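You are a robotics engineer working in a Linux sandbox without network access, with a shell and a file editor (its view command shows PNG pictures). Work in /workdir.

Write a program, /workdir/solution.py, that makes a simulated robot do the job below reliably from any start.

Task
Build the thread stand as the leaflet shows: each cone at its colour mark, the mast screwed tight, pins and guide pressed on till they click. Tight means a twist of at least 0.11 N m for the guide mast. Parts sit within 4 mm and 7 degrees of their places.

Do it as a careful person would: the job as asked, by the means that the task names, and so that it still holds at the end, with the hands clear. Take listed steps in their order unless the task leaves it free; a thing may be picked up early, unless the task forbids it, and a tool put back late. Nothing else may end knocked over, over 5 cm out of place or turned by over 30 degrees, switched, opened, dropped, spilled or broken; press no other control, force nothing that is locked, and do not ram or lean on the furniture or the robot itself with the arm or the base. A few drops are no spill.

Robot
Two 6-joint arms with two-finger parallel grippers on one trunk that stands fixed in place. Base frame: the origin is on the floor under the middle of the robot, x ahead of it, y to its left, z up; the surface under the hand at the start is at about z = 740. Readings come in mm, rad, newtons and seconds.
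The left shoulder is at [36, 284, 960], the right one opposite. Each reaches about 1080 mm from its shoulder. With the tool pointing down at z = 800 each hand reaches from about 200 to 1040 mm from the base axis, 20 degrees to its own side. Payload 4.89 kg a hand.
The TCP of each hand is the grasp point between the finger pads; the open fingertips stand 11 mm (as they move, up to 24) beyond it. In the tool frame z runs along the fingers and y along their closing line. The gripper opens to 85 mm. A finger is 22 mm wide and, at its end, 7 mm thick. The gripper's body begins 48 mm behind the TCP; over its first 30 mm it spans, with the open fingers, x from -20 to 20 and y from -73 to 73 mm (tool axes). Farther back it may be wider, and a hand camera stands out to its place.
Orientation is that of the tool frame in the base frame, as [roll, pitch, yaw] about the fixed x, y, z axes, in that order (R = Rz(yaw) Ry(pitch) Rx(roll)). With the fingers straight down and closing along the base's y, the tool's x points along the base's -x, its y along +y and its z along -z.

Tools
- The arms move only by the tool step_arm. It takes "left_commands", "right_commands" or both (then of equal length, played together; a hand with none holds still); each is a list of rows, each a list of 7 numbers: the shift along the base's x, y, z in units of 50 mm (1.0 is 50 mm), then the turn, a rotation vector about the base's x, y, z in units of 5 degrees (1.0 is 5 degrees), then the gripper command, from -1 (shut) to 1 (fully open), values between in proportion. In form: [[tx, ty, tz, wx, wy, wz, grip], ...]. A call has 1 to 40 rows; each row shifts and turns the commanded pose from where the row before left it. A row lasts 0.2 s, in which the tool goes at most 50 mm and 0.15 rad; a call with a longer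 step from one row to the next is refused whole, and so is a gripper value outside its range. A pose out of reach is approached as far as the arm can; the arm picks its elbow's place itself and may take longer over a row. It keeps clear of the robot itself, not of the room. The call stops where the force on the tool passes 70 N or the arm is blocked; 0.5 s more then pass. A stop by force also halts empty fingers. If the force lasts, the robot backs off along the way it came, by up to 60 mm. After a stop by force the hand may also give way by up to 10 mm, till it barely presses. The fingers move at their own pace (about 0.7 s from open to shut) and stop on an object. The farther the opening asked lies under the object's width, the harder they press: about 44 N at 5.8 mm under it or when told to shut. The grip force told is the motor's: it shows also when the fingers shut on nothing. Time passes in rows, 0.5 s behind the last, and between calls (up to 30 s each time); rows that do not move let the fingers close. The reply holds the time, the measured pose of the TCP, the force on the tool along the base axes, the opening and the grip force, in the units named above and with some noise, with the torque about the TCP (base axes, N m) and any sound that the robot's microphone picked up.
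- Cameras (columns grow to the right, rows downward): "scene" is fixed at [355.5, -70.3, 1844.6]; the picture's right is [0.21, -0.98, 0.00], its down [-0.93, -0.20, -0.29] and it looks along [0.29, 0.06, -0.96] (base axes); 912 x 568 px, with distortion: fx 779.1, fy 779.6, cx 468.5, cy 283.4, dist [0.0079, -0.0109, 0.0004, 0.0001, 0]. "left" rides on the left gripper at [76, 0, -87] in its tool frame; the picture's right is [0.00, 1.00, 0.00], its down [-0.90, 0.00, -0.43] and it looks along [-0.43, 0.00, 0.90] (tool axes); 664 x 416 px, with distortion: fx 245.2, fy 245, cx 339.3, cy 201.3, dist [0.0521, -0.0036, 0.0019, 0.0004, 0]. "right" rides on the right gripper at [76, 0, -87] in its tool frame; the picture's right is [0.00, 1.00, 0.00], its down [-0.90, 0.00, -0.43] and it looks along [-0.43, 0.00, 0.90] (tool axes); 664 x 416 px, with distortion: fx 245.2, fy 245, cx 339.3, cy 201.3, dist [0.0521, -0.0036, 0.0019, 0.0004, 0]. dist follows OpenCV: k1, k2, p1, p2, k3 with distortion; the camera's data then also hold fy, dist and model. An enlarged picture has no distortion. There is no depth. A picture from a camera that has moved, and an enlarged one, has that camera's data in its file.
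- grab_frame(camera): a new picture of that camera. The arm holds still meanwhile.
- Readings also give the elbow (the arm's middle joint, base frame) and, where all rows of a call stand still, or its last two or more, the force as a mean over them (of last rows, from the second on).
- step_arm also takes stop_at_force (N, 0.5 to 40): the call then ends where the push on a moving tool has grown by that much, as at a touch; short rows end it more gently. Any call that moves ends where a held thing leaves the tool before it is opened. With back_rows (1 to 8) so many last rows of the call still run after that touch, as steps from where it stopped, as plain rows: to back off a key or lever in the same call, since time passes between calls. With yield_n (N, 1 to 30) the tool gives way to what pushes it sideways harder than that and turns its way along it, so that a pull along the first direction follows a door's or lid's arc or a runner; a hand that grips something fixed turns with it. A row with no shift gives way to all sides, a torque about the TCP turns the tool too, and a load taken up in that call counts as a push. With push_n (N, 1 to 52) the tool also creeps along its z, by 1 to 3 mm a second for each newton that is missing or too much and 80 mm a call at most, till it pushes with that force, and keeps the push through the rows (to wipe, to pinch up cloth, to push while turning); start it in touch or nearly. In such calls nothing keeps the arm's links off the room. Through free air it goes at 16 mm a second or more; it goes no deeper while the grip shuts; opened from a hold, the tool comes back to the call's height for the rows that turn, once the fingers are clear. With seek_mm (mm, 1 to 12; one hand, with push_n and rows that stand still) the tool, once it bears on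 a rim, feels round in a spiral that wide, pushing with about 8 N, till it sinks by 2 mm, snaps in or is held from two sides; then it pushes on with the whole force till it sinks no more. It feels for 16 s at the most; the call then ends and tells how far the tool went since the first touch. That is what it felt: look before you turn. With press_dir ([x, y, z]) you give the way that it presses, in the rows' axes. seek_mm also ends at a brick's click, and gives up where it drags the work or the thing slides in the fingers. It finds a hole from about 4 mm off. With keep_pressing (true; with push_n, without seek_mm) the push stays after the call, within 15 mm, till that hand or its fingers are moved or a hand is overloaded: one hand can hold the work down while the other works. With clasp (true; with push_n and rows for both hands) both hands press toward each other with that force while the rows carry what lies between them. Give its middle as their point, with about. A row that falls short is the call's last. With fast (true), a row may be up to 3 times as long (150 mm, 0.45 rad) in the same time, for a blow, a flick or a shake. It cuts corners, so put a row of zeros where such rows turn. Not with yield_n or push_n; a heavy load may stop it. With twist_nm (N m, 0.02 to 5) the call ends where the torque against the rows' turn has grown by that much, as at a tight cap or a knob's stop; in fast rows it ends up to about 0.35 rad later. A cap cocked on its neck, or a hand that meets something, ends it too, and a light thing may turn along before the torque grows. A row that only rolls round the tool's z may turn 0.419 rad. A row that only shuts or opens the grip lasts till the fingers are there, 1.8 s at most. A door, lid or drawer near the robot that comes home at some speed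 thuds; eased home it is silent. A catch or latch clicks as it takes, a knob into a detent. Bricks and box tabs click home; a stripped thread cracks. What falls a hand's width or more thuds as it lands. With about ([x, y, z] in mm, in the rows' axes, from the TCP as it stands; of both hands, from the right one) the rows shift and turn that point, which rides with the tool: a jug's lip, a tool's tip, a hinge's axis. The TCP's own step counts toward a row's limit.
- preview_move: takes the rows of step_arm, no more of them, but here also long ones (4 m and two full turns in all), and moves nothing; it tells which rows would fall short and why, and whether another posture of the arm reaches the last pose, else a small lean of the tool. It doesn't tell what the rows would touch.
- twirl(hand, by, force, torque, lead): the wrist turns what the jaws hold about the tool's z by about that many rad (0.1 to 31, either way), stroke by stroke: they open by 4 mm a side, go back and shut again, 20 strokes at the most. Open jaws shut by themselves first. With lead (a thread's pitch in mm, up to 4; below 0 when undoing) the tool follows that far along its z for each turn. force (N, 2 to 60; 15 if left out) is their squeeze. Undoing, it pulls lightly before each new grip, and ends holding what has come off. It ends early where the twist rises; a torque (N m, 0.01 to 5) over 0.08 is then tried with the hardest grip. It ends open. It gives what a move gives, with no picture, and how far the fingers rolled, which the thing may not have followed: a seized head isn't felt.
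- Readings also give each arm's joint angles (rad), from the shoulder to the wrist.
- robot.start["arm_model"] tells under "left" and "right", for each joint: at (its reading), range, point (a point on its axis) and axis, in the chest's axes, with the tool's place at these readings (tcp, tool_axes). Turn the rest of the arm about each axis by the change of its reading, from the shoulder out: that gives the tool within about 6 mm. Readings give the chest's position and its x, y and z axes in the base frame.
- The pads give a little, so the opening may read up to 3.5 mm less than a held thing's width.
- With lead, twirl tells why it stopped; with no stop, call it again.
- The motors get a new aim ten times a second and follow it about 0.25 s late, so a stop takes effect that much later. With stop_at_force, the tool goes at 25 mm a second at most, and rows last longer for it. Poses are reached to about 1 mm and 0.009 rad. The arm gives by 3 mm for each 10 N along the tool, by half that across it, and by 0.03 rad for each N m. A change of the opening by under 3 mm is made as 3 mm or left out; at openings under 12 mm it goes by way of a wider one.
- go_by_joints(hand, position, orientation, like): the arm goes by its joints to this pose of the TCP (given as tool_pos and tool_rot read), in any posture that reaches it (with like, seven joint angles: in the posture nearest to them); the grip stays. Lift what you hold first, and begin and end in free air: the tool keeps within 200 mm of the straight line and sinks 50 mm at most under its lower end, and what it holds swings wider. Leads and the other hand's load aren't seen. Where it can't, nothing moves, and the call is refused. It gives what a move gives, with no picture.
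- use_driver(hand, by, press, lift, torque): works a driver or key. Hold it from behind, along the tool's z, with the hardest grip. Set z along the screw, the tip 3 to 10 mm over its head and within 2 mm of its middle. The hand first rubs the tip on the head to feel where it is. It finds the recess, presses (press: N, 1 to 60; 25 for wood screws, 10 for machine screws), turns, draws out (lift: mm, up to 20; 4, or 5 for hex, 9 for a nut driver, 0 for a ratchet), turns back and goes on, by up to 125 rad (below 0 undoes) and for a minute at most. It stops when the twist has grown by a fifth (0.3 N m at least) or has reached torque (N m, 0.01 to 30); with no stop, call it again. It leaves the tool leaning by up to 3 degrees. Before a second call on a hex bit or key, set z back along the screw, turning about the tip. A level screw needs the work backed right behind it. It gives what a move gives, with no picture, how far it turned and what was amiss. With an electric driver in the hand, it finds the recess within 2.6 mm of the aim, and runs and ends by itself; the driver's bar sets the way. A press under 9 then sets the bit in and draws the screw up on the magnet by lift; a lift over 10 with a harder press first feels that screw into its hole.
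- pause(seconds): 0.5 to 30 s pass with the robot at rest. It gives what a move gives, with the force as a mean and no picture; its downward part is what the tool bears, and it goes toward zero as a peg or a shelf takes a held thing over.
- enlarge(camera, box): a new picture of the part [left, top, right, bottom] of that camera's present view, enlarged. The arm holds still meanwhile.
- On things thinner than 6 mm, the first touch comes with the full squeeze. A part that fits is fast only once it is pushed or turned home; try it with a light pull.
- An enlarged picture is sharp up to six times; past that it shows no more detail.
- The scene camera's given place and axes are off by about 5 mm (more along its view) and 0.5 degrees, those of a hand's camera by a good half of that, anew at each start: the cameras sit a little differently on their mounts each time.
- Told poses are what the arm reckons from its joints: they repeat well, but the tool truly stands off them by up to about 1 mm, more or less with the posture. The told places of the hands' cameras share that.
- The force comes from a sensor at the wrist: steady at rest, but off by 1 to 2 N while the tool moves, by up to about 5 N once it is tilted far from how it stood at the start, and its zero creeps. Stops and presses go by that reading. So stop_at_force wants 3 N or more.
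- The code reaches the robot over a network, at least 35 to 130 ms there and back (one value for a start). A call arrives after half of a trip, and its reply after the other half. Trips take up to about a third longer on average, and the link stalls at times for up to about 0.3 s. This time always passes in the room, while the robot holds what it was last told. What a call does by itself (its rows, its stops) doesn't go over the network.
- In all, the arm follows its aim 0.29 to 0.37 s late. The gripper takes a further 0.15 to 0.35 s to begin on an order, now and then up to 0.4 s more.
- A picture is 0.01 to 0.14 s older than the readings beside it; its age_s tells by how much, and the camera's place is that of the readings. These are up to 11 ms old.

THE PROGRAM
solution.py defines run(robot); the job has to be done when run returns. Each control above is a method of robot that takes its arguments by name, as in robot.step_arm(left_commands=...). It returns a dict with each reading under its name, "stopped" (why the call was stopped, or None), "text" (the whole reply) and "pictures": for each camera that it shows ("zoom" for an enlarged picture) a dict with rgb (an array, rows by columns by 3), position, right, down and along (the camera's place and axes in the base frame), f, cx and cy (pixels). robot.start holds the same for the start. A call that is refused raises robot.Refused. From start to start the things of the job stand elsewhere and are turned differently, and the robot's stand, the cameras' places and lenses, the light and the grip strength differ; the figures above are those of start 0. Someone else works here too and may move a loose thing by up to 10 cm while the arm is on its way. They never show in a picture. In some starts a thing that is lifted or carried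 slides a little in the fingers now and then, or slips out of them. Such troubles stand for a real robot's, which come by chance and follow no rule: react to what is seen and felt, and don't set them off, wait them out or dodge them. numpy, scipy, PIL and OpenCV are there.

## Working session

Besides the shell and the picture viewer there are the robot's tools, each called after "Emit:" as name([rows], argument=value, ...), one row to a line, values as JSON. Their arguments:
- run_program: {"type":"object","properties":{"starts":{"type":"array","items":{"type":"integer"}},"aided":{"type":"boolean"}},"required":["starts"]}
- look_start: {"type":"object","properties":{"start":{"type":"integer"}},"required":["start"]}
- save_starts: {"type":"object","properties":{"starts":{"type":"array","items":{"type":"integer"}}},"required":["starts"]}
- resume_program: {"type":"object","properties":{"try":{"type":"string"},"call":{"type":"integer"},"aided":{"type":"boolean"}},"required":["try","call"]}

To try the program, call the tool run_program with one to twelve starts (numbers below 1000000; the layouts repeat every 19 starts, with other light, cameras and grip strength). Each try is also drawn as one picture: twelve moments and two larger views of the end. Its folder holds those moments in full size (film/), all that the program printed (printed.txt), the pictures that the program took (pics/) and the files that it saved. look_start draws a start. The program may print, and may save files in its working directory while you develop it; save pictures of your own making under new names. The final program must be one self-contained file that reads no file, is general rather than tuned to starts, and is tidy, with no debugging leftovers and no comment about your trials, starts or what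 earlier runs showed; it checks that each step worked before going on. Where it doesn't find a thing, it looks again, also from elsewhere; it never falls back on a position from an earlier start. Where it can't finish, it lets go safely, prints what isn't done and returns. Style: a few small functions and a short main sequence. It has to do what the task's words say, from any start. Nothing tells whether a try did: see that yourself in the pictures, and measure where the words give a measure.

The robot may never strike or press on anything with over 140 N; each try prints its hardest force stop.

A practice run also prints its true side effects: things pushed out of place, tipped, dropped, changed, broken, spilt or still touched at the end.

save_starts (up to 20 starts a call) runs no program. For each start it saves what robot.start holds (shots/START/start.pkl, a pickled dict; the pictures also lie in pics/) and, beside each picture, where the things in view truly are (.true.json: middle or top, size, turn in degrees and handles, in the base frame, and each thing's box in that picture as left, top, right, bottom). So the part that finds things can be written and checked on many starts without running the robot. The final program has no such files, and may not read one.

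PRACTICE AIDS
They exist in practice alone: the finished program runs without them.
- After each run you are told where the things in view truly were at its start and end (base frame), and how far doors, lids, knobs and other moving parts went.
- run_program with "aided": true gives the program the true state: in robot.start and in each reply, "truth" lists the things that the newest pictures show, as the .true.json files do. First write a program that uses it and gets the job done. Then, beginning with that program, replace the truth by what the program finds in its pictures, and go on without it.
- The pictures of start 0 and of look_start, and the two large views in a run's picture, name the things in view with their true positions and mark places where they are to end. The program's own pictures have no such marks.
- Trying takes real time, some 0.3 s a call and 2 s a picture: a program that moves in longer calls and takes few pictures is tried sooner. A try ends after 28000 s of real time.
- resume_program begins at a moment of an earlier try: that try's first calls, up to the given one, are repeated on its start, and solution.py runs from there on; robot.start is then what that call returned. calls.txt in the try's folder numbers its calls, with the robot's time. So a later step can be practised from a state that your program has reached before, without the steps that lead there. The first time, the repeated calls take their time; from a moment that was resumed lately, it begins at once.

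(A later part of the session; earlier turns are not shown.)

```bash
cd /workdir; f(){ grep -v "plate \[\|aimed\|postures\|truth\|ease" runs/028_start$1/log.txt | awk -v a=$2 -v b=$3 '$1>=a && $1<=b' | awk '!/stray/ || $(NF-1)>0.33' | cut -c1-135; }; echo 321; f 321 123 165 | head -24; echo 326; f 326 172 248 | head -20; echo 323; f 323 570 800 | head -60
```

```text
321
 123.5 stray pin [784.8 178.8 746.0] 0.77 -> True [784.2 179.2 746.0] -101 0.58 [64.3]
 123.5 stray pin [656.8 348.4 746.0] 0.61 -> True [635.2 350.7 746.0] 179 0.46 [236.5]
 123.5 new pin [794.2 230.7 746.0] 0.58
 123.5 grasp pin left [786.4 190.5 764.9 79.0  0.0  0.0] 6
 129.6 seen [766.7 133.7 746.0] [-27.5 -97.1  0.0] 177.2 0.51
 129.6 grasp pin left [782.2 196.7 766.9 76.2 -35.0  0.0] 30
 133.8 seen [790.6 224.8 746.0] [23.8 91.1 0.0] 178.9 0.61
 133.8 grasp pin left [779.7 183.8 767.0 75.1 16.0  0.0] -2
 138.7 seen [792.7 237.9 746.0] [2.2 13.1 0.0] 0.8 0.54
 138.7 grasp pin left [776.8 174.4 765.7 -104.0 -45.0  0.0] 16
 147.1 seen [765.9 122.4 746.0] [-26.9 -115.5  0.0] -178.9 0.58
 147.1 grasp pin left [780.5 186.3 765.7 77.1 -45.0  0.0] 20
 155.9 seen [790.2 220.5 746.0] [24.3 98.2 0.0] 177.3 0.59
 155.9 grasp pin left [779.2 181.1 764.9 74.4  0.0  0.0] -3
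 160.4 seen [792.1 233.8 746.0] [1.9 13.2 0.0] 0.7 0.54
 160.4 TROUBLE the next pin is not to be found
326
 176.0 stray pin [425.0 300.7 746.0] 0.49 -> True [424.4 308.1 746.0] -89 0.37 [246.8]
 176.0 stray pin [607.0 37.0 767.0] 0.38 -> True [603.5 29.6 767.0] -89 0.48 [48.2]
 182.1 stray pin [876.0 -192.0 746.0] 0.6 -> True [874.3 -199.2 746.0] -68 0.41 [4.0]
 182.1 stray pin [764.0 -203.5 746.0] 0.36 -> True [760.1 -217.3 746.0] -92 0.41 [3.8]
 187.4 stray pin [733.2 538.2 746.0] 0.44 -> True [709.1 519.7 746.0] 28 0.42 [268.4]
 195.2 stray pin [782.8 82.9 746.0] 0.67 -> True [781.3 77.6 746.0] -11 0.36 [75.1]
 199.3 stray pin [495.5 -295.0 792.5] 1.0 -> False [496.2 -295.2 792.5] 0 0.43 [182.9]
 199.3 stray pin [618.5 -227.5 792.5] 1.0 -> False [617.9 -229.1 792.5] 0 0.51 [96.9]
 203.3 new pin [617.9 -229.1 740.0] 0.51
 203.3 grasp pin right [617.2 -229.1 821.0  0.0  8.0  0.0] 37
 207.6 seen [616.9 -224.9 740.0] [-1.0 4.2 0.0] 0.0 0.1
 210.3 stray pin [626.0 -244.0 792.5] 0.88 -> False [620.4 -237.8 792.5] 0 0.41 [99.0]
 210.3 stray pin [560.0 -271.0 792.5] 0.62 -> False [559.4 -270.7 792.5] 0 0.37 [163.7]
 210.3 stray pin [425.0 -268.9 746.0] 0.47 -> True [424.1 -268.5 746.0] -89 0.38 [229.5]
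 214.7 stray pin [425.0 -76.0 746.0] 0.49 -> True [423.4 -80.5 746.0] 88 0.4 [246.1]
 218.7 stray pin [745.0 -29.0 767.0] 0.34 -> True [744.8 -19.6 767.0] 90 0.35 [76.1]
 218.7 stray pin [745.0 22.0 767.0] 0.31 -> True [744.1 26.6 767.0] 91 0.35 [80.8]
 228.1 stray pin [634.0 154.0 813.5] 0.38 -> False [650.5 151.8 813.5] 0 0.44 [3.3]
 234.1 stray pin [690.5 227.0 746.0] 0.46 -> True [690.8 229.0 746.0] 170 0.55 [68.9]
 234.1 new pin [742.5 219.8 746.0] 0.55
323
 577.4 DROPPED mast [739.2 -79.4 791.8] None
 577.4 TROUBLE the mast is not in the jaws
 577.4 way [0.0 0.0 94.3 0.0 0.0 0.0] [609.0 -79.5 971.3  0.0  8.0  0.0] -6
 582.8 CONFIRM mast [-0.5 2.3 -0.9] [0.0 0.0 0.0] 0.09 1
 585.3 CONFIRM mast [-0.2 -0.7 1.0] [0.0 0.0 0.0] 0.01 1
 585.3 TROUBLE the mast is not at its place
 595.9 stray mast [835.8 -50.5 749.0] 0.52 -> True [844.6 -45.1 749.0] -177 0.55 [0.0]
 595.9 stray mast [755.8 -52.0 749.0] 0.34 -> True [777.3 -47.7 749.0] -179 0.4 [18.6]
 600.3 stray mast [840.2 -48.2 749.0] 0.44 -> True [855.8 -47.8 749.0] 3 0.55 [0.0]
 608.4 stray mast [841.7 -81.2 749.0] 0.31 -> True [848.2 -80.3 749.0] 165 0.58 [0.0]
 608.4 stray mast [766.2 -63.2 749.0] 0.31 -> True [774.9 -55.4 749.0] 166 0.34 [29.3]
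 626.6 stray mast [836.9 -85.5 749.0] 0.52 -> True [840.9 -82.8 749.0] -18 0.63 [0.0]
 626.6 stray mast [773.0 -70.0 749.0] 0.37 -> True [802.1 -72.9 749.0] -13 0.38 [21.0]
 644.1 stray mast [424.2 95.8 749.0] 0.49 -> True [423.5 98.3 749.0] 92 0.48 [200.9]
 644.1 stray mast [424.2 145.2 749.0] 0.49 -> True [422.9 151.7 749.0] 91 0.49 [207.4]
 651.3 new mast [425.2 56.8 751.5] 0.49
 651.3 grasp mast left [422.9 150.4 765.4 91.4 -46.5  0.0] 32
 661.7 seen [418.3 221.2 751.5] [-7.0 164.4  0.0] 179.2 0.53
 661.7 grasp mast left [419.3 127.6 765.4 -89.4 -46.5  0.0] 34
 669.0 seen [415.3 246.0 751.5] [-3.0 24.8 0.0] 1.2 0.46
 669.0 grasp mast left [418.2 152.5 765.4 -88.2 -46.5  0.0] 38
 671.9 seen [415.2 274.7 751.5] [-0.0 28.6 0.0] -0.0 0.47
 671.9 grasp mast left [418.1 181.1 765.4 -88.3 -46.5  0.0] 39
 675.0 seen [415.5 300.8 751.5] [0.2 26.1 0.0] -0.1 0.47
 675.0 grasp mast left [418.2 207.3 765.4 -88.3 -46.5  0.0] 34
 678.4 seen [415.3 329.8 751.5] [-0.2 29.0 0.0] 0.1 0.46
 678.4 grasp mast left [418.1 236.2 765.4 -88.2 -46.5  0.0] 36
 681.4 seen [415.7 357.3 751.5] [0.4 27.5 0.0] -0.2 0.48
 681.4 TROUBLE the next mast is not to be found
 691.1 grasp mast left [418.3 263.7 765.4 -88.4 -46.5  0.0] 36
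 696.6 seen [415.4 383.7 751.5] [-0.3 26.4 0.0] 0.1 0.47
 696.6 grasp mast left [418.2 290.2 765.4 -88.3 -46.5  0.0] 39
 699.5 seen [415.4 412.7 751.5] [0.0 29.0 0.0] -0.1 0.48
 699.5 grasp mast left [418.1 319.2 765.4 -88.4 -46.5  0.0] 36
 702.5 seen [415.7 447.6 751.5] [0.2 34.9 0.0] -0.0 0.47
 702.5 grasp mast left [418.3 353.5 763.4 -88.4 -56.5  0.0] 35
 705.5 seen [415.4 463.3 751.5] [-0.3 15.7 0.0] 0.4 0.48
 705.5 grasp mast left [418.7 369.8 765.4 -88.0 -46.5  0.0] 36
 708.5 seen [415.1 484.6 751.5] [-0.3 21.3 0.0] -0.1 0.48
 708.5 grasp mast left [418.2 391.1 765.4 -88.1 -46.5  0.0] 38
 711.2 seen [415.1 513.6 751.5] [-0.0 29.0 0.0] -0.1 0.47
 711.2 TROUBLE the next mast is not to be found
 720.9 grasp mast left [418.0 419.5 763.4 -88.2 -56.5  0.0] 34
 727.0 seen [415.6 515.9 751.5] [0.5 2.3 0.0] 0.5 0.46
 733.7 low [-0.1 -0.0 -0.3 -0.2 -0.4 0.1] [-0.7 0.4 0.0] 0.4
 738.5 TROUBLE the mast is not in the jaws
 751.0 stray mast [424.2 191.7 749.0] 0.47 -> True [423.9 190.6 749.0] 91 0.54 [217.8]
 751.0 stray mast [424.2 241.3 749.0] 0.4 -> True [421.1 239.5 749.0] 89 0.6 [244.9]
 751.0 stray mast [606.2 -79.2 770.0] 0.38 -> True [608.2 -68.6 770.0] -89 0.46 [26.8]
 751.0 new mast [420.0 144.6 751.5] 0.6
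 751.0 grasp mast left [421.1 238.7 763.4 89.4 -56.5  0.0] 34
 759.9 seen [417.5 319.9 751.5] [-2.5 175.3  0.0] -178.7 0.62
 759.9 grasp mast left [418.6 226.3 765.4 -89.3 -46.5  0.0] 35
 767.7 seen [415.3 344.9 751.5] [-2.2 25.0 0.0] 1.1 0.47
 767.7 grasp mast left [418.3 250.8 763.4 -88.2 -56.5  0.0] 35
 770.9 seen [415.4 369.1 751.5] [0.1 24.2 0.0] 0.0 0.46
 770.9 grasp mast left [418.4 276.2 766.8 -88.2 -36.5  0.0] 31
 774.6 seen [415.0 382.8 751.5] [-0.4 13.7 0.0] 0.1 0.47
 774.6 grasp mast left [418.1 288.7 763.4 -88.1 -56.5  0.0] 27
 778.4 seen [415.3 410.6 751.5] [0.3 27.8 0.0] -0.0 0.47
```

```bash
cd /workdir; f(){ grep -v "plate \[\|aimed\|postures\|truth\|ease" runs/028_start$1/log.txt | awk -v a=$2 -v b=$3 '$1>=a && $1<=b' | awk '!/stray/ || $(NF-1)>0.33' | cut -c1-135; }; echo 324; f 324 935 1050 | head -30; grep "truth cone" runs/028_start324/log.txt | head -8
```

```text
324
 938.2 CONFIRM mast [0.1 0.6 0.1] [0.0 0.0 0.0] 0.61 1
 938.2 == ('cone', 0)
 938.2 grasp cone right [896.8 -340.2 838.0  0.0  0.0  0.0] 40
 942.3 seen [900.2 -337.8 740.0] [3.4 2.4 0.0] 0.0 0.82
 946.6 low [0.4 0.2 0.9 -0.1 -0.1 -0.2] [-0.0 -0.1 0.0] 0.73
 957.7 DROPPED cone [744.8 33.1 923.8] None
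 957.7 TROUBLE the cone is not in the jaws
 959.7   reply right thud, thud None [707.3 -32.7 971.1  0.2  8.0 -0.0] [0.2 -0.6 0.2] 0.0 22.7
 962.2 CONFIRM cone [-2.0 -1.1 -2.4] [0.0 0.0 0.0] 0.11 0.0
 964.9 CONFIRM cone [-0.2 0.4 -0.9] [0.0 0.0 0.0] 0.2 0.0
 964.9 TROUBLE the cone is not at its place
1010.4 stray cone [528.8 509.6 764.5] 0.51 -> True [516.7 512.8 764.5] -79 0.29 blue [456.5]
1010.4 stray cone [531.8 552.8 764.5] 0.3 -> True [540.9 570.6 764.5] -118 0.19 blue [507.1]
1022.9 stray cone [527.1 -158.6 764.5] 0.51 -> True [516.2 -153.5 764.5] 79 0.28 blue [114.6]
 942.3   truth cone [4.0 0.1 1.5] tilt 0 yaw 127.0
 946.6   truth cone [0.6 -2.4 1.5] tilt 0 yaw 127.0
 962.2   truth cone [-110.6 -289.9 -31.5] tilt 0 yaw -103.0
 964.9   truth cone [-110.6 -289.9 -31.5] tilt 0 yaw -103.0
1010.4   truth cone [116.0 -737.7  32.0] tilt 0 yaw -103.0
1010.4   truth cone [113.0 -780.9  32.0] tilt 0 yaw -103.0
1022.9   truth cone [117.7 -69.5 32.0] tilt 0 yaw -103.0
1101.1   truth cone [116.0 -746.1  32.0] tilt 0 yaw -103.0
```

```bash
cd /workdir; ls dev | head -80; wc -l dev/p*.py; cat dev/build.py; for i in 1 2 3; do cmp dev/p${i}_*.py /tmp/p${i}_026.py; done
```

```text
C.pkl
a1.py
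a2.py
a3.py
a4.py
a5.py
base.py
build.py
cam.py
data.py
dr.py
e1.py
e2.py
e3.py
e4.py
e5.py
ed.py
ends.py
fits.py
lay.pkl
lay.py
log.txt
mock.py
mont.py
off.py
p0_log.py
p1_see.py
p2_move.py
p3_job.py
q0.npy
sm.py
t1.py
t10.py
t11.py
t12.py
t13.py
t14.py
t15.py
t16.py
t17.py
t18.py
t19.py
t2.py
t20.py
t21.py
t22.py
t23.py
t24.py
t25.py
t26.py
t27.py
t3.py
t30.py
t31.py
t32.py
t33.py
t34.py
t35.py
t36.py
t37.py
t38.py
t39.py
t4.py
t40.py
t41.py
t42.py
t43.py
t44.py
t45.py
t5.py
t6.py
t7.py
t8.py
t9.py
x1.py
x2.py
x3.py
x4.py
x5.py
x6.py
   54 dev/p0_log.py
  554 dev/p1_see.py
  165 dev/p2_move.py
  850 dev/p3_job.py
 1623 total
import sys,re
s=''.join(open(f'/workdir/dev/{p}.py').read() for p in ('p1_see','p0_log','p2_move','p3_job'))
if 'final' in sys.argv:
    s=re.sub(r'\n\n# DBG-BEGIN.*?# DBG-END\n','',s,flags=re.S); s=''.join(l for l in s.splitlines(True) if '#DBG' not in l)
for a in sys.argv[1:]:
    if a.endswith('.py'): s+='\n\n'+open(a).read()
open('/workdir/solution.py','w').write(s)
```

```bash
cd /workdir; cat dev/p3_job.py
```

```text
# ---------------------------------------------------------------- the bench

COUNTS = {"pin": 3, "mast": 1, "dish": 3, "pad": 3, "holder": 3, "cone": 3, "guide": 1, "rack": 1, "leaflet": 1}
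SURVEY = [(-90, 350), (40, 350), (190, 350), (190, 0), (-50, 0), (-90, -350), (40, -350), (190, -350)]


def viewpoints(spot, distances, yaws, tilts):
    """Poses from which the hand's camera has the spot in the clear upper part of its picture."""
    poses = np.array([[0, 0, distance, yaw, tilt, 0] for distance in distances for yaw in yaws for tilt in tilts], float)
    poses[:, :3] = spot - rotation(poses).apply(HAND_CAMERA + poses[:, 2:3] * [-0.17, 0, 0.985])
    return poses


class Bench:
    """What is known to stand on the table, and the arms' ways among it."""

    def __init__(self, robot):
        self.arms = Arm(robot, "left"), Arm(robot, "right")
        self.plate, self.marks, self.things, self.fitted, self.mistaken = None, [], [], [], []
        self.racked = [Thing("pin", np.array(place, float)) for place in RACK_PINS] + [Thing("mast", np.array(RACK_MAST, float))]
        self.mapped, self.last_seen, self.setbacks = False, np.array([700, 0]), 0

    def loose(self, kind=None, colour=""):
        racked = [Thing(part.kind, rack.at(part.place), rack.rot, shown=(30, 999))
                  for rack in self.things if rack.kind == "rack" for part in self.racked]
        return [thing for thing in self.things + racked if kind in (None, thing.kind) and colour in ("", thing.colour)]

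    def correct(self, thing, seen):
        """Takes a closer sight of a thing over, for the rack too if it stands in that."""
        if thing in self.things:
            thing.place, thing.rot, thing.askew = seen.place, seen.rot, seen.askew
        else:
            self.loose("rack")[0].place += seen.place - thing.place

    def rule_out(self, thing):
        """Drops a thing that a closer look has not borne out, unless it is its rack that has been moved."""
        if thing.astray:
            self.mistaken.append(thing)
        elif thing not in self.things:
            self.survey()
        self.forget(thing)

    def forget(self, thing):
        racks = [rack for rack in self.things if rack.kind == "rack"]
        self.racked = [part for part in self.racked if all(apart(rack.at(part.place), thing.place) > 20 or thing.lying for rack in racks)]
        self.things = [other for other in self.things if other.kind != thing.kind or apart(other.place, thing.place) > 25]

    def rest(self, arm):
        return np.array([400, arm.sign * max(350, 420 + arm.sign * self.plate.place[1] if self.plate else 0), 1100, 0, 0, 0])

    def blocks(self, arm, but=None):
        """All that this arm has to keep off while the other one rests, but for that thing or the parts on it."""
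        loose = [thing for thing in self.loose() if not but or thing.kind != but.kind or apart(thing.middle, but.middle) > 20]
        fitted = [thing for thing in self.fitted if not but or but.lying or apart(thing.place, but.place) > 9]
        boxes = [box for thing in loose + fitted for box in thing.boxes]
        if self.plate:
            boxes += self.plate.boxes[bool(but and but.floor == PLATE_Z):]
        if not self.mapped:
            boxes.append([0, 0, 0, 2000, 2000, 0, 950])
        return boxes + [[*self.rest(self.arms[arm.side == "left"])[:2], 0, 0, 0, 110, 2000]]

    def gaps(self, thing, shifts, height):
        """How far the thing's axis, moved by each of the shifts, stays from all else that is over this height."""
        others = [self.plate, *self.fitted, *(other for other in self.things if other is not thing)]
        boxes = [box for other in others for box in other.boxes if box[6] > thing.floor + height]
        axis = thing.at(np.outer(np.linspace(thing.radius, thing.length - thing.radius, 9), UP)) * [1, 1, 0]
        return clearance(axis + np.array(shifts)[:, None] + UP * thing.floor, 0, boxes)

    @property
    def brink(self):
        """The x before which a loose part is too near the table's edge."""
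        return self.plate.place[0] - 120

    def resting(self, arm):
        return abs(arm.pose - self.rest(arm)).max() < 10

    def park(self, arm):
        if not self.resting(arm):
            self.travel(arm, self.rest(arm), alone=True)

    def low_run(self, arm, goal, blocks):
        """How far toward the goal the load can be carried without raising it."""
        level = np.linspace(arm.pose, np.r_[goal[:2], arm.pose[2:]], 20)
        clear = arm.room(level, blocks, loaded=True) > 25
        return level[np.argmin(np.r_[clear[2:], False])] if goal[2] > level[0, 2] else level[0]

    def travel(self, arm, goal, alone=False):
        """Takes the hand and its load to the goal by the best of some ways over and round what stands there."""
        if not alone:
            self.park(self.arms[arm.side == "left"])
        blocks = self.blocks(arm)
        for _ in range(6):
            start, ways = self.low_run(arm, goal, blocks) if arm.held else arm.pose, []
            for height, back in [(0, 0), *product(range(880, 1121, 40), (0, 70, 140))]:
                ends = np.array([start, goal], float)
                inward = arm.base[:2] - ends[:, :2]
                ends[:, :2] += back * inward / np.linalg.norm(inward, axis=1, keepdims=True)
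                ends[:, 2] = np.maximum(ends[:, 2], height)
                if height and height < min(start[2], goal[2]):
                    continue
                poses = waypoints(start, [*ends, goal], 25, 12)
                gaps = arm.room(poses, blocks, loaded=True)
                brink = np.maximum(self.brink - poses[:, 0], 0) if arm.held else 0
                risk = (np.maximum(30 - gaps, 0) ** 2 / 2 + brink ** 2 / 15).sum()
                ways.append((risk + np.linalg.norm(np.diff(poses[:, :3], axis=0), axis=1).sum(), gaps[1:].min(initial=30), ends))
                if risk < 50:
                    break
            _, gap, ends = min(ways, key=lambda way: way[0])
            log("way", ends[0] - start, goal, round(gap)) if gap < 12 else None  #DBG
            if gap < min(0, arm.room(start, blocks, loaded=True)[0] - 1):
                raise Trouble("no clear way")
            stopped = arm.follow([start, *ends, goal], step=30 if arm.held else 45)
            if not stopped:
                return
            if "left the tool" not in stopped:
                raise Trouble(stopped)
            self.last_seen = arm.place
            check_hold(arm)
        raise Trouble("the arm keeps stopping")

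    def look_at(self, arm, spot, distances, yaws, tilts):
        """A view of the spot from the first of the viewpoints that is clear and within reach, if there is one."""
        poses = viewpoints(spot, distances, yaws, tilts)
        poses = poses[arm.room(poses, self.blocks(arm)) > 25]
        if len(poses):
            self.travel(arm, poses[0])
            return arm.look()

    def notice(self, view):
        """Brings the list of the things that stand on the table up to date with a view."""
        x, y = self.plate.place[:2]
        view.hide([thing for thing in self.things if thing.astray])
        for thing in [thing for thing in self.things if thing.kind not in ("leaflet", "pin", "mast")]:
            _, _, _, width, radius, height = max(BULK[thing.kind], key=lambda box: box[5])
            bare = np.mean(view.paint_at(thing.at(ring([0.6 * (width + radius)], height))) == MAT)
            if bare > 0.75 and apart(thing.place, view.place) < 1.4 * (view.place[2] - TABLE_Z):
                log("gone", thing.kind, thing.place)  #DBG
                self.things.remove(thing)
        for kind, count in COUNTS.items():
            done = [thing.colour for thing in self.fitted if thing.kind == kind]
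            if kind not in PATTERNS or len(done) == count or kind == "leaflet" and self.loose(kind):
                continue
            found = find(view, kind, (x + (150 if kind == "leaflet" else -230), x + 360, y - 610, y + 610))
            found = [thing for thing in found if not on_plate(self.plate, thing.place, 8)]
            for thing in found[:1 if count == 1 else None]:
                thing.colour = colour_of(view, thing)
                if thing.score > (0.75 if count == 1 else 0.62) and not (thing.colour and thing.colour in done):
                    self.enlist(thing)

    def enlist(self, thing):
        """Lists a thing in place of what it has to be the same as, unless that has been seen there more clearly."""
        reach = 130 if COUNTS[thing.kind] == 1 or thing.colour else 30
        same = [other for other in self.things
                if (other.kind, other.colour) == (thing.kind, thing.colour) and apart(other.place, thing.place) < reach]
        log("new", thing.kind, thing.colour, thing.place, round(thing.score, 2)) if self.mapped and not any(apart(o.place, thing.place) < 20 for o in same) else None  #DBG
        if not any(apart(other.place, thing.place) < 30 and other.score > thing.score + 0.1 for other in same):
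            self.things = [other for other in self.things if other not in same] + [thing]

    def missing(self):
        kinds = [thing.kind for thing in self.loose() + self.fitted]
        return [kind for kind, count in COUNTS.items() if kinds.count(kind) < count]

    def overviews(self, spots, yaw):
        """Yields the arm and its view from high over each of the spots."""
        for dx, dy in spots:
            arm = self.arms[dy < 0]
            arm.jaws = 85
            view = self.look_at(arm, self.plate.at([dx, dy, 0]), (365, 400), [yaw], (0, 8, 16, 24))
            if view:
                yield arm, view

    def survey(self, yaw=0):
        for _, view in self.overviews(SURVEY, yaw):
            self.notice(view)
        log("survey", self.missing(), [(t.kind[0] + t.colour[:1], *np.int32(t.place[:2]).tolist()) for t in self.things])  #DBG

    def search(self, kind, yaw):
        """Looks over the table for a part that has been dropped or moved, beginning where it was last seen."""
        spots, found = sorted(SURVEY, key=lambda spot: apart(self.plate.at([*spot, 0]), self.last_seen)), []
        for arm, view in self.overviews(spots, yaw):
            view.mark_strays(self.plate, self.loose() + self.fitted + self.mistaken, kind)
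            for match in strays(view, kind, self.plate):
                thing = fit_posture([arm.zoom(match, 25)], match)
                thing.colour = colour_of(view, thing)
                log("stray", kind, match.middle, round(match.score, 2), "->", thing.lying, thing.middle, round(thing.yaw), round(thing.score, 2), thing.colour, self.gaps(thing, [0 * UP], 30))  #DBG
                if thing.score > 0.35 and rests_right(self.plate, thing) and self.gaps(thing, [0 * UP], 30)[0] > 0.3 * thing.radius:
                    found.append(thing)
            if any(thing.score > 0.55 for thing in found):
                break
        if found:
            self.enlist(max(found, key=lambda thing: thing.score))
        else:
            self.mistaken = []

    def find_plate(self):
        for arm, spot in product(self.arms, ((700, 0), (580, 0), (820, 0), (700, 200), (700, -200))):
            view = self.look_at(arm, np.r_[spot, TABLE_Z], (400, 440), [0], (0, 10, 20))
            plates = find(view, "plate", (300, 1100, -500, 500)) if view else []
            if plates and plates[0].score > 0.7:
                self.plate = plates[0]
                return
        raise Trouble("the base plate is not to be seen")

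    def follow_plate(self, things):
        """Looks whether the plate has been shifted, and if so shifts these things on it along."""
        arm = min(self.arms, key=self.resting)
        view = self.look_at(arm, self.plate.at(MARKS[1]), (300, 340, 380), (0, -30, 30), (8, 0, 16))
        found = find(view, "marks", np.repeat(self.plate.place[:2], 2) + [-120, 120, -120, 120]) if view else []
        marks = [Thing("mark", plate.at(mark)) for plate in found[:1] for mark in MARKS]
        marks = [fit([arm.zoom(mark, 10)], mark, [2.5, 2.5, 0, 0, 0, 0]) for mark in marks]
        log("plate", [(mark.place - self.plate.at(was), round(mark.score, 2)) for mark, was in zip(marks, MARKS)])  #DBG
        if not marks or min(mark.score for mark in marks) < 0.5:
            return
        rot = turn(np.degrees(np.angle((marks[0].place - marks[2].place)[:2] @ [1, 1j])) - 90)
        change, middle = rot * self.plate.rot.inv(), np.mean([mark.place for mark in marks], 0)
        if max(apart(mark.place, was) for mark, was in zip(marks, self.plate.at(MARKS))) > 3:
            was = self.plate.at(MARKS[1])
            for thing in {self.plate, *self.fitted, *things}:
                thing.place, thing.rot = middle + change.apply(thing.place - was), change * thing.rot

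    def calibrate(self, arm):
        """Finds from views of the plate how the hand's camera sits, and reads the colour marks."""
        views = [self.look_at(arm, self.plate.at([-20, 0, 21]), (235, 275, 315), [yaw], range(tilt, 33, 8))
                 for yaw, tilt in ((70, 0), (0, 24), (0, -16), (-70, 0))]
        views = [view for view in views if view]
        arm.mount, yaw = calibrate(views, self.plate)
        self.plate.rot = turn(yaw)
        self.marks = [colour_at(views, self.plate.at(mark + ring([2, 4], 0))) for mark in MARKS]
        for view in views:
            self.notice(view)


# ---------------------------------------------------------------- taking and fitting a part

@dataclass
class Part:
    heights: tuple  # where above its underside the jaws may take it, the best first
    depth: float  # how far beyond the TCP that point lies
    wide: float  # the opening that goes round it
    shut: float  # the opening asked for to hold it
    width: float  # the opening read while it is held
    socket: str  # what it goes into or onto
    seat: float  # how high above the plate its underside ends


PARTS = {
    "pin": Part((76, 90), 5, 36, 0, 12, "hole", -14.5),
    "dish": Part((5,), 17, 78, 0, 58, "pin", 0),
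    "pad": Part((4.5,), 19, 72, 41, 42, "pin", 3.5),
    "holder": Part((25,), 15, 66, 0, 39, "pin", 11.5),
    "mast": Part((150, 165), 5, 40, 0, 14, "stud", 0.8),
    "cone": Part((86,), 12, 72, 0, 45, "pin", 12),
    "guide": Part((16,), 12, 50, 0, 26, "mast", 172.8),
}
YAWS = np.arange(-195, 196, 15.0)
TILTS = (0, 8, 16, 24, 32)
TAPS = [(0, 0), (1, 0), (-1, 0), (0, 1), (0, -1), (1, 1), (-1, -1), (1, -1), (-1, 1), (2, 0), (-2, 0)]


@dataclass
class Site:
    """Where a part goes: the socket as last seen, and the part as it is to end."""
    socket: Thing
    home: Thing
    fast: bool = False  # clicked home or screwed tight

    @property
    def entry(self):
        return self.socket.at(UP * self.socket.length)

    @property
    def top(self):
        return max(self.entry[2], self.home.top)

    @property
    def release(self):
        """How low the part's underside is taken; flat rings slide the rest, as the palm would meet the pin."""
< truncated lines 280-512 >
...load.rot.inv()).as_rotvec(degrees=True))} {f.score:.2f} |" for f in (rough, seen)], "FAR" * (seen is fits[-1] and len(fits) > 2))  #DBG
    if seen.score > 0.25:
        arm.load = seen


def aim(arm, place):
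    """Brings the held thing's underside to the place, as closely as the arm can be set."""
    for _ in range(3):
        miss = place - arm.load.place
        if np.hypot(*miss[:2]) < 0.6 and abs(miss[2]) < 1.5:
            return
        arm.shift(miss)


def tap(arm, site, offset):
    """Lowers the held part gently at this offset from the socket, as long as it sinks; returns whether it went in."""
    aim(arm, site.entry + turn(arm.pose[3]).apply([*offset, 3]))
    log("   aimed", turn(arm.pose[3]).inv().apply(arm.load.place - site.entry))  #DBG
    for least in (0.8, 1.8, 2.8):
        arm.shift(UP * (site.entry[2] - 5 - arm.load.place[2]), step=1, stop_at_force=3 if arm.held.kind == "pad" else 6)
        log("tap", offset, turn(arm.pose[3]).inv().apply(arm.load.place - site.entry), arm.reading("ft_force"))  #DBG
        check_hold(arm)
        load = arm.load
        depth = site.entry[2] - load.place[2]
        if depth > (1.4 if load.kind == "mast" else 2.8):
            return True
        if depth < least:
            break
    load.place[2] = np.clip(load.place[2], site.entry[2] - 2, site.entry[2])
    arm.load = load
    arm.shift(UP * 4)
    return False


def enter(bench, arm, site):
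    """Starts the held part into or onto its socket: it aims by eye, and taps round that aim if the part is stopped."""
    for count in (1, 5, len(TAPS)):
        merit, *yaws = best_approach(bench, arm, arm.held, site)
        if merit < -50:
            raise Trouble(f"the {arm.held.kind} has to be taken another way")
        bench.travel(arm, peeking(arm.held, site, yaws)[0])
        bench.last_seen = arm.place
        arm.idle_force = arm.reading("ft_force")[2]
        socket = site.socket.upper(25)
        socket = fit([arm.zoom(socket, 10)], socket, [2.5 if socket.kind == "pin" else 0.8] * 2 + [0] * 4)
        log("socket", socket.place - site.socket.place, round(socket.score, 2))  #DBG
        if socket.score > 0.4:
            site.socket = replace(site.socket, place=socket.place)
        measure_load(arm, height_known=count == 5)
        if arm.held.kind == "guide":
            yaws = [best_approach(bench, arm, arm.held, site)[1]]
        arm.follow([carrying(arm.held, site.entry + UP * height, yaws)[0] for height in (18, 3)])
        if any(tap(arm, site, offset) for offset in TAPS[:count]):
            return
        arm.shift(UP * 15)
    raise Trouble(f"the {arm.held.kind} does not go on")


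def ease(arm):
    """Takes the push off the held thing."""
    for _ in range(5):
        if abs(arm.push) > 2.5:
            arm.shift(UP * 0.35 * arm.push, step=5)
            log("   ease", arm.push, arm.place[2])  #DBG


def is_fast(arm):
    """Whether the held thing stays where it is under a light pull."""
    height = arm.place[2]
    fast = bool(arm.shift(UP * 4, step=0.5, stop_at_force=3.5))
    log("pull", fast, arm.place[2] - height, arm.push)  #DBG
    arm.shift(UP * (height - arm.place[2]))
    return fast


def press(arm, force):
    """Presses straight down and eases off again; returns whether something clicked."""
    arm.play(np.zeros((8, 6)), push_n=force, press_dir=[0, 0, -1])
    log("press", arm.place, arm.reply.get("heard"), arm.reading("ft_force"))  #DBG
    clicked = "snap" in str(arm.reply.get("heard"))
    ease(arm)
    return clicked


def press_top(arm, site, seen):
    """Presses a pin or the guide home with the shut fingertips."""
    start, opening = arm.pose, arm.jaws
    arm.grip(0)
    arm.idle_force = arm.reading("ft_force")[2]
    tip = arm.rot.apply([min(start[4], 9) / 2, 0, fingertip(0)])
    arm.shift(seen.at(UP * (seen.length + 10)) - tip - arm.place, step=10, stop_at_force=6)
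    touched = arm.shift(UP * -16, step=2, stop_at_force=6)
    log("top", arm.place + tip - site.home.at(UP * seen.length), arm.push)  #DBG
    home = touched and (press(arm, 48) or abs(arm.place[2] + tip[2] - site.top) < 2.5)
    log("top", arm.place + tip - site.home.at(UP * seen.length), home)  #DBG
    arm.follow([raised(arm.pose, 15), start])
    arm.grip(opening)
    if not home:
        raise Trouble(f"the {site.home.kind} does not click home")
    return arm


def slide_down(arm, site):
    """Takes a ring down its pin, ending on the hole's axis even if the pin leans."""
    if arm.held.kind == "pad":
        arm.grip(44.2)
    goal = np.r_[site.home.place[:2], site.release]
    for _ in range(3):
        if arm.load.place[2] > goal[2] + 1.5:
            stopped = arm.shift(goal - arm.load.place, step=5, stop_at_force=7)
            log("slid", arm.load.place - goal, arm.reading("ft_force"), arm.reading("opening"), (stopped or "")[:20])  #DBG


def catch_thread(arm):
    for _ in range(4):
        about = (arm.load.place - arm.place).tolist()
        arm.play([[0, 0, 0, 0, 0, -7.5]] * 8, push_n=6, press_dir=[0, 0, -1], about=about)
        log("catch", arm.load.place, arm.push)  #DBG
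        ease(arm)
        if is_fast(arm):
            return
    raise Trouble("the mast does not catch its thread")


def let_go(arm, top):
    """Opens the jaws and raises the fingers over the height top."""
    arm.grip(PARTS[arm.held.kind].wide)
    arm.held = None
    arm.shift(UP * max(10, top + 42 - arm.place[2]), step=25)


def tighten(bench, site):
    """Takes the mast from straight above and turns it till it resists with well over the twist asked for."""
    mast = replace(site.home, place=site.home.place + UP * 4)
    poses = {arm: grasps(mast, UP * 154, 0, [0])[0] for arm in bench.arms}
    arm = min(bench.arms, key=lambda arm: apart(arm.base, mast.place) + 500 * (not arm.links(poses[arm][None])[1][0]) + 100 * (arm.place[0] < 450))
    arm.jaws = 40
    bench.travel(arm, grasps(mast, UP * 154, 16, [0])[0] + [0, 0, 70, 0, 0, 0])
    seen = fit([arm.zoom(mast)], mast, [0.3, 0.3, 1.5, 0.5, 0.5, 0])
    log("mast", arm.side, seen.place - mast.place, seen.rot.as_rotvec(degrees=True), round(seen.score, 2))  #DBG
    arm.follow([grasps(seen, UP * 154, 16, [0])[0], grasps(seen, UP * 154, 0, [0])[0]], step=10)
    tight = 0
    for _ in range(8):
        arm.reply = arm.robot.twirl(hand=arm.side, by=10, force=30, torque=0.16, lead=1.25)
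        log("twirl", arm.pose, arm.reply["stopped"], arm.reply.get("fingers rolled"), arm.reading("wrist_torque"))  #DBG
        tight = tight + 1 if "twist" in (arm.reply["stopped"] or "") else 0
        if tight == 2:
            break
    arm.grip(40)
    arm.follow([grasps(seen, UP * 154, 0, [0])[0], raised(grasps(seen, UP * 154, 16, [0])[0], 70)], step=25)
    if tight < 2:
        raise Trouble("the mast does not come tight")
    return arm


def visit(bench, site, yaw):
    """Brings an empty hand over the site, with about this yaw, and returns its arm."""
    poses = np.array([[*site.home.place[:2], site.top + 45, yaw + off, tilt, 0]
                      for off in (0, -30, 30, -60, 60) for tilt in TILTS[1:]])
    for arm in sorted(bench.arms, key=bench.resting):
        clear = poses[arm.room(poses, bench.blocks(arm), 70) > 10]
        if len(clear):
            arm.jaws = 70
            bench.travel(arm, clear[0])
            return arm
    raise Trouble(f"no arm gets over the {site.home.kind}")


def sight(arm, site):
    """The part as the hand's camera sees it at or near its home, or None if it does not show there."""
    home, kind = site.home, site.home.kind
    home, lean = (home.upper(80), 1.2) if kind == "pin" else (home, 0)
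    rise = 5 if kind in ("pin", "mast", "guide") and not site.fast else 1.5
    seen = fit([arm.zoom(home, 14)], home, [1.5, 1.5, rise, lean, lean, 2 * (kind == "guide")])
    points, colours = {"pad": (ring([12, 20], 8), FELT), "holder": (ring([14, 17], 2), GREY),
                       "cone": (ring([17], 99), COLOURS.get(home.colour))}.get(kind, (None, None))
    share = np.mean(arm.look().paint_at(seen.at(points)) & colours > 0) if colours else 1
    log("CONFIRM", kind, seen.place - site.home.place, (seen.rot * site.home.rot.inv()).as_rotvec(degrees=True), round(seen.score, 2), round(share, 2))  #DBG
    return seen if seen.score > (0.27 if colours else 0.37) and share > 0.45 else None


def put_on(bench, arm, site):
    """Takes the held part to its site and leaves it there. If it leaves the jaws sooner, it may be there too."""
    try:
        enter(bench, arm, site)
        if site.home.kind in ("pin", "guide"):
            site.fast = press(arm, 32)
        elif site.home.kind == "mast":
            catch_thread(arm)
        else:
            slide_down(arm, site)
        let_go(arm, site.top)
    finally:
        if not arm.held:
            bench.fitted.append(site.home)


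def secure(bench, arm, site):
    """Makes the part fast if it is on its socket, and checks how it sits."""
    kind, seen = site.home.kind, sight(arm, site)
    if not seen:
        arm = visit(bench, site, -40 if arm.pose[3] > 0 else 40)
        seen = sight(arm, site)
    if not seen:
        bench.fitted.remove(site.home)
        site.fast = False
        raise Trouble(f"the {kind} is not at its place")
    if kind in ("pin", "mast", "guide") and not site.fast:
        arm = tighten(bench, site) if kind == "mast" else press_top(arm, site, seen)
        site.fast = True
        seen = sight(arm, site)
    if not seen or abs(seen.middle - site.home.middle).max() > 3.8 or (seen.rot * site.home.rot.inv()).magnitude() > 0.12:
        raise Trouble(f"the {kind} does not sit right")


def resting_poses(arm, place, side):
    """The poses that leave the held thing at the place: standing if it is held for that, on edge so that it tips
    the right way up if it is upside down, else lying handily, with the pose that then takes it again."""
    load, top = arm.load, arm.held.rot.apply(UP)
    if top[2] < -0.5:
        return carrying(arm.held, place, [0])
    if load.kind in ("dish", "guide") and top[0] > 0.55:
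        pose = np.r_[place, 100 * side, -68, 0]
        return [raised(pose, -rotation(pose).apply(arm.held.skin)[:, 2].min())]
    rest = laid(load, place, 110 * side)
    held, yaw = replace(arm.held, rot=arm.held.rot * rest.rot.inv()), wrapped(arm.pose[3] + rest.yaw - load.yaw)
    point, tilt, yaws, _ = next(holds(rest))
    return [carrying(held, rest.place, [yaw])[0], grasps(rest, point, tilt, [min(yaws, key=abs)])[0]]


def set_down(bench, arm):
    """Leaves the held thing on a free spot of the table."""
    arm.shift(UP * np.clip(900 - arm.load.place[2], 0, 120), step=10, stop_at_force=15)
    middle, blocks, options = bench.plate.place, bench.blocks(arm), []
    shifts = np.pad(grid(range(-170, 151, 32), range(-512, 513, 32), [0]), ((0, 0), (0, 3)))
    free = clearance(middle + shifts[:, None, :3], 0, blocks) - arm.held.radius
    for side in (arm.sign, -arm.sign):
        poses = resting_poses(arm, middle, side)
        checks = [(raised(pose, height), not index) for index, pose in enumerate(poses) for height in (15, 60, 110)]
        checks += [(raised(pose, 180), True) for pose in np.linspace(np.r_[poses[0][:3], arm.pose[3:]], poses[0], 4)]
        room = np.min([arm.room(pose + shifts, blocks, PARTS[arm.held.kind].wide, loaded) for pose, loaded in checks], 0)
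        merits = 10 * np.minimum(room, 35) + 4 * np.minimum(free, 50)
        merits -= np.linalg.norm(middle + shifts[:, :3] - arm.load.middle, axis=1)
        merits += RANDOM.uniform(0, 30 * bench.setbacks, len(merits)) + 50 * (side == arm.sign)
        options.append((merits.max(), poses[0] + shifts[merits.argmax()]))
    bench.travel(arm, raised(max(options, key=lambda option: option[0])[1], 25))
    put_down(bench, arm, 35)


def put_down(bench, arm, depth):
    """Lowers the held thing till it touches, and leaves it there."""
    arm.idle_force = arm.reading("ft_force")[2]
    arm.shift(UP * -depth, step=2, stop_at_force=4)
    ease(arm)
    load = arm.load
    log("set", load.kind, load.place, load.rot.apply(UP), arm.pose)  #DBG
    let_go(arm, load.top)
    spot = bench.last_seen = np.r_[load.middle[:2], TABLE_Z]
    if not load.lying:
        bench.things.append(replace(load, place=spot, rot=turn(load.yaw), askew=False))
    elif load.inverted or load.kind not in ("dish", "guide"):
        bench.things.append(laid(load, spot, load.yaw))


def clear_hands(bench, opening):
    """Empties the hands and raises them."""
    for arm in bench.arms:
        if arm.held:
            set_down(bench, arm)
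        elif arm.place[2] < 940:
            arm.grip(max(arm.jaws, opening))
            arm.shift(UP * (950 - arm.place[2]), step=25)


def install(bench, site):
    """Fits one part. After a mishap it goes on from what it then finds, unless the same one keeps coming."""
    troubles, levelled = [], False
    for attempt in range(14):
        bench.setbacks = len(troubles)
        try:
            if attempt:
                clear_hands(bench, PARTS[site.home.kind].wide)
                bench.follow_plate([site.socket, site.home])
            if site.home in bench.fitted:
                arm = visit(bench, site, 30 * (attempt % 3 - 1))
            else:
                arm = pick(bench, site)
                if arm.load.lying or arm.load.askew and not levelled:
                    levelled = True
                    continue  # it is first set down straight on the table
                put_on(bench, arm, site)
            return secure(bench, arm, site)
        except Trouble as trouble:
            log("TROUBLE", trouble)  #DBG
            troubles.append(str(trouble))
            if troubles[-4:] == troubles[-1:] * 4:
                raise
    raise Trouble(f"the {site.home.kind} cannot be fitted")


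def retire(bench):
    """Lets go of what a hand still holds, and takes the arms back."""
    for arm in bench.arms:
        with suppress(Trouble):
            if arm.held:
                set_down(bench, arm)
        if arm.held:
            put_down(bench, arm, min(arm.load.place[2] - TABLE_Z + 5, 78))
        with suppress(Trouble):
            bench.park(arm)


STEPS = [*product(["pin", "dish", "pad", "holder"], range(3)), ("mast", 1), *product(["cone"], range(3)), ("guide", 1)]


def prepare(bench):
    bench.find_plate()
    for yaw in (0, 35, -35):
        if bench.missing():
            bench.survey(yaw)
    bench.mapped = True
    for arm in bench.arms[::-1]:
        bench.calibrate(arm)
    log("marks", bench.marks, bench.plate.place)  #DBG


def run(robot):
    bench, steps = Bench(robot), list(STEPS)
    log_start(bench)  #DBG
    try:
        prepare(bench)
        while steps:
            log("==", steps[0])  #DBG
            install(bench, site_of(bench, *steps[0]))
            steps.pop(0)
    except (Trouble, robot.Refused) as trouble:
        print(f"Stopped: {trouble}. Not done: " + ", ".join(kind for kind, _ in steps))
    retire(bench)
    log_end()  #DBG
```

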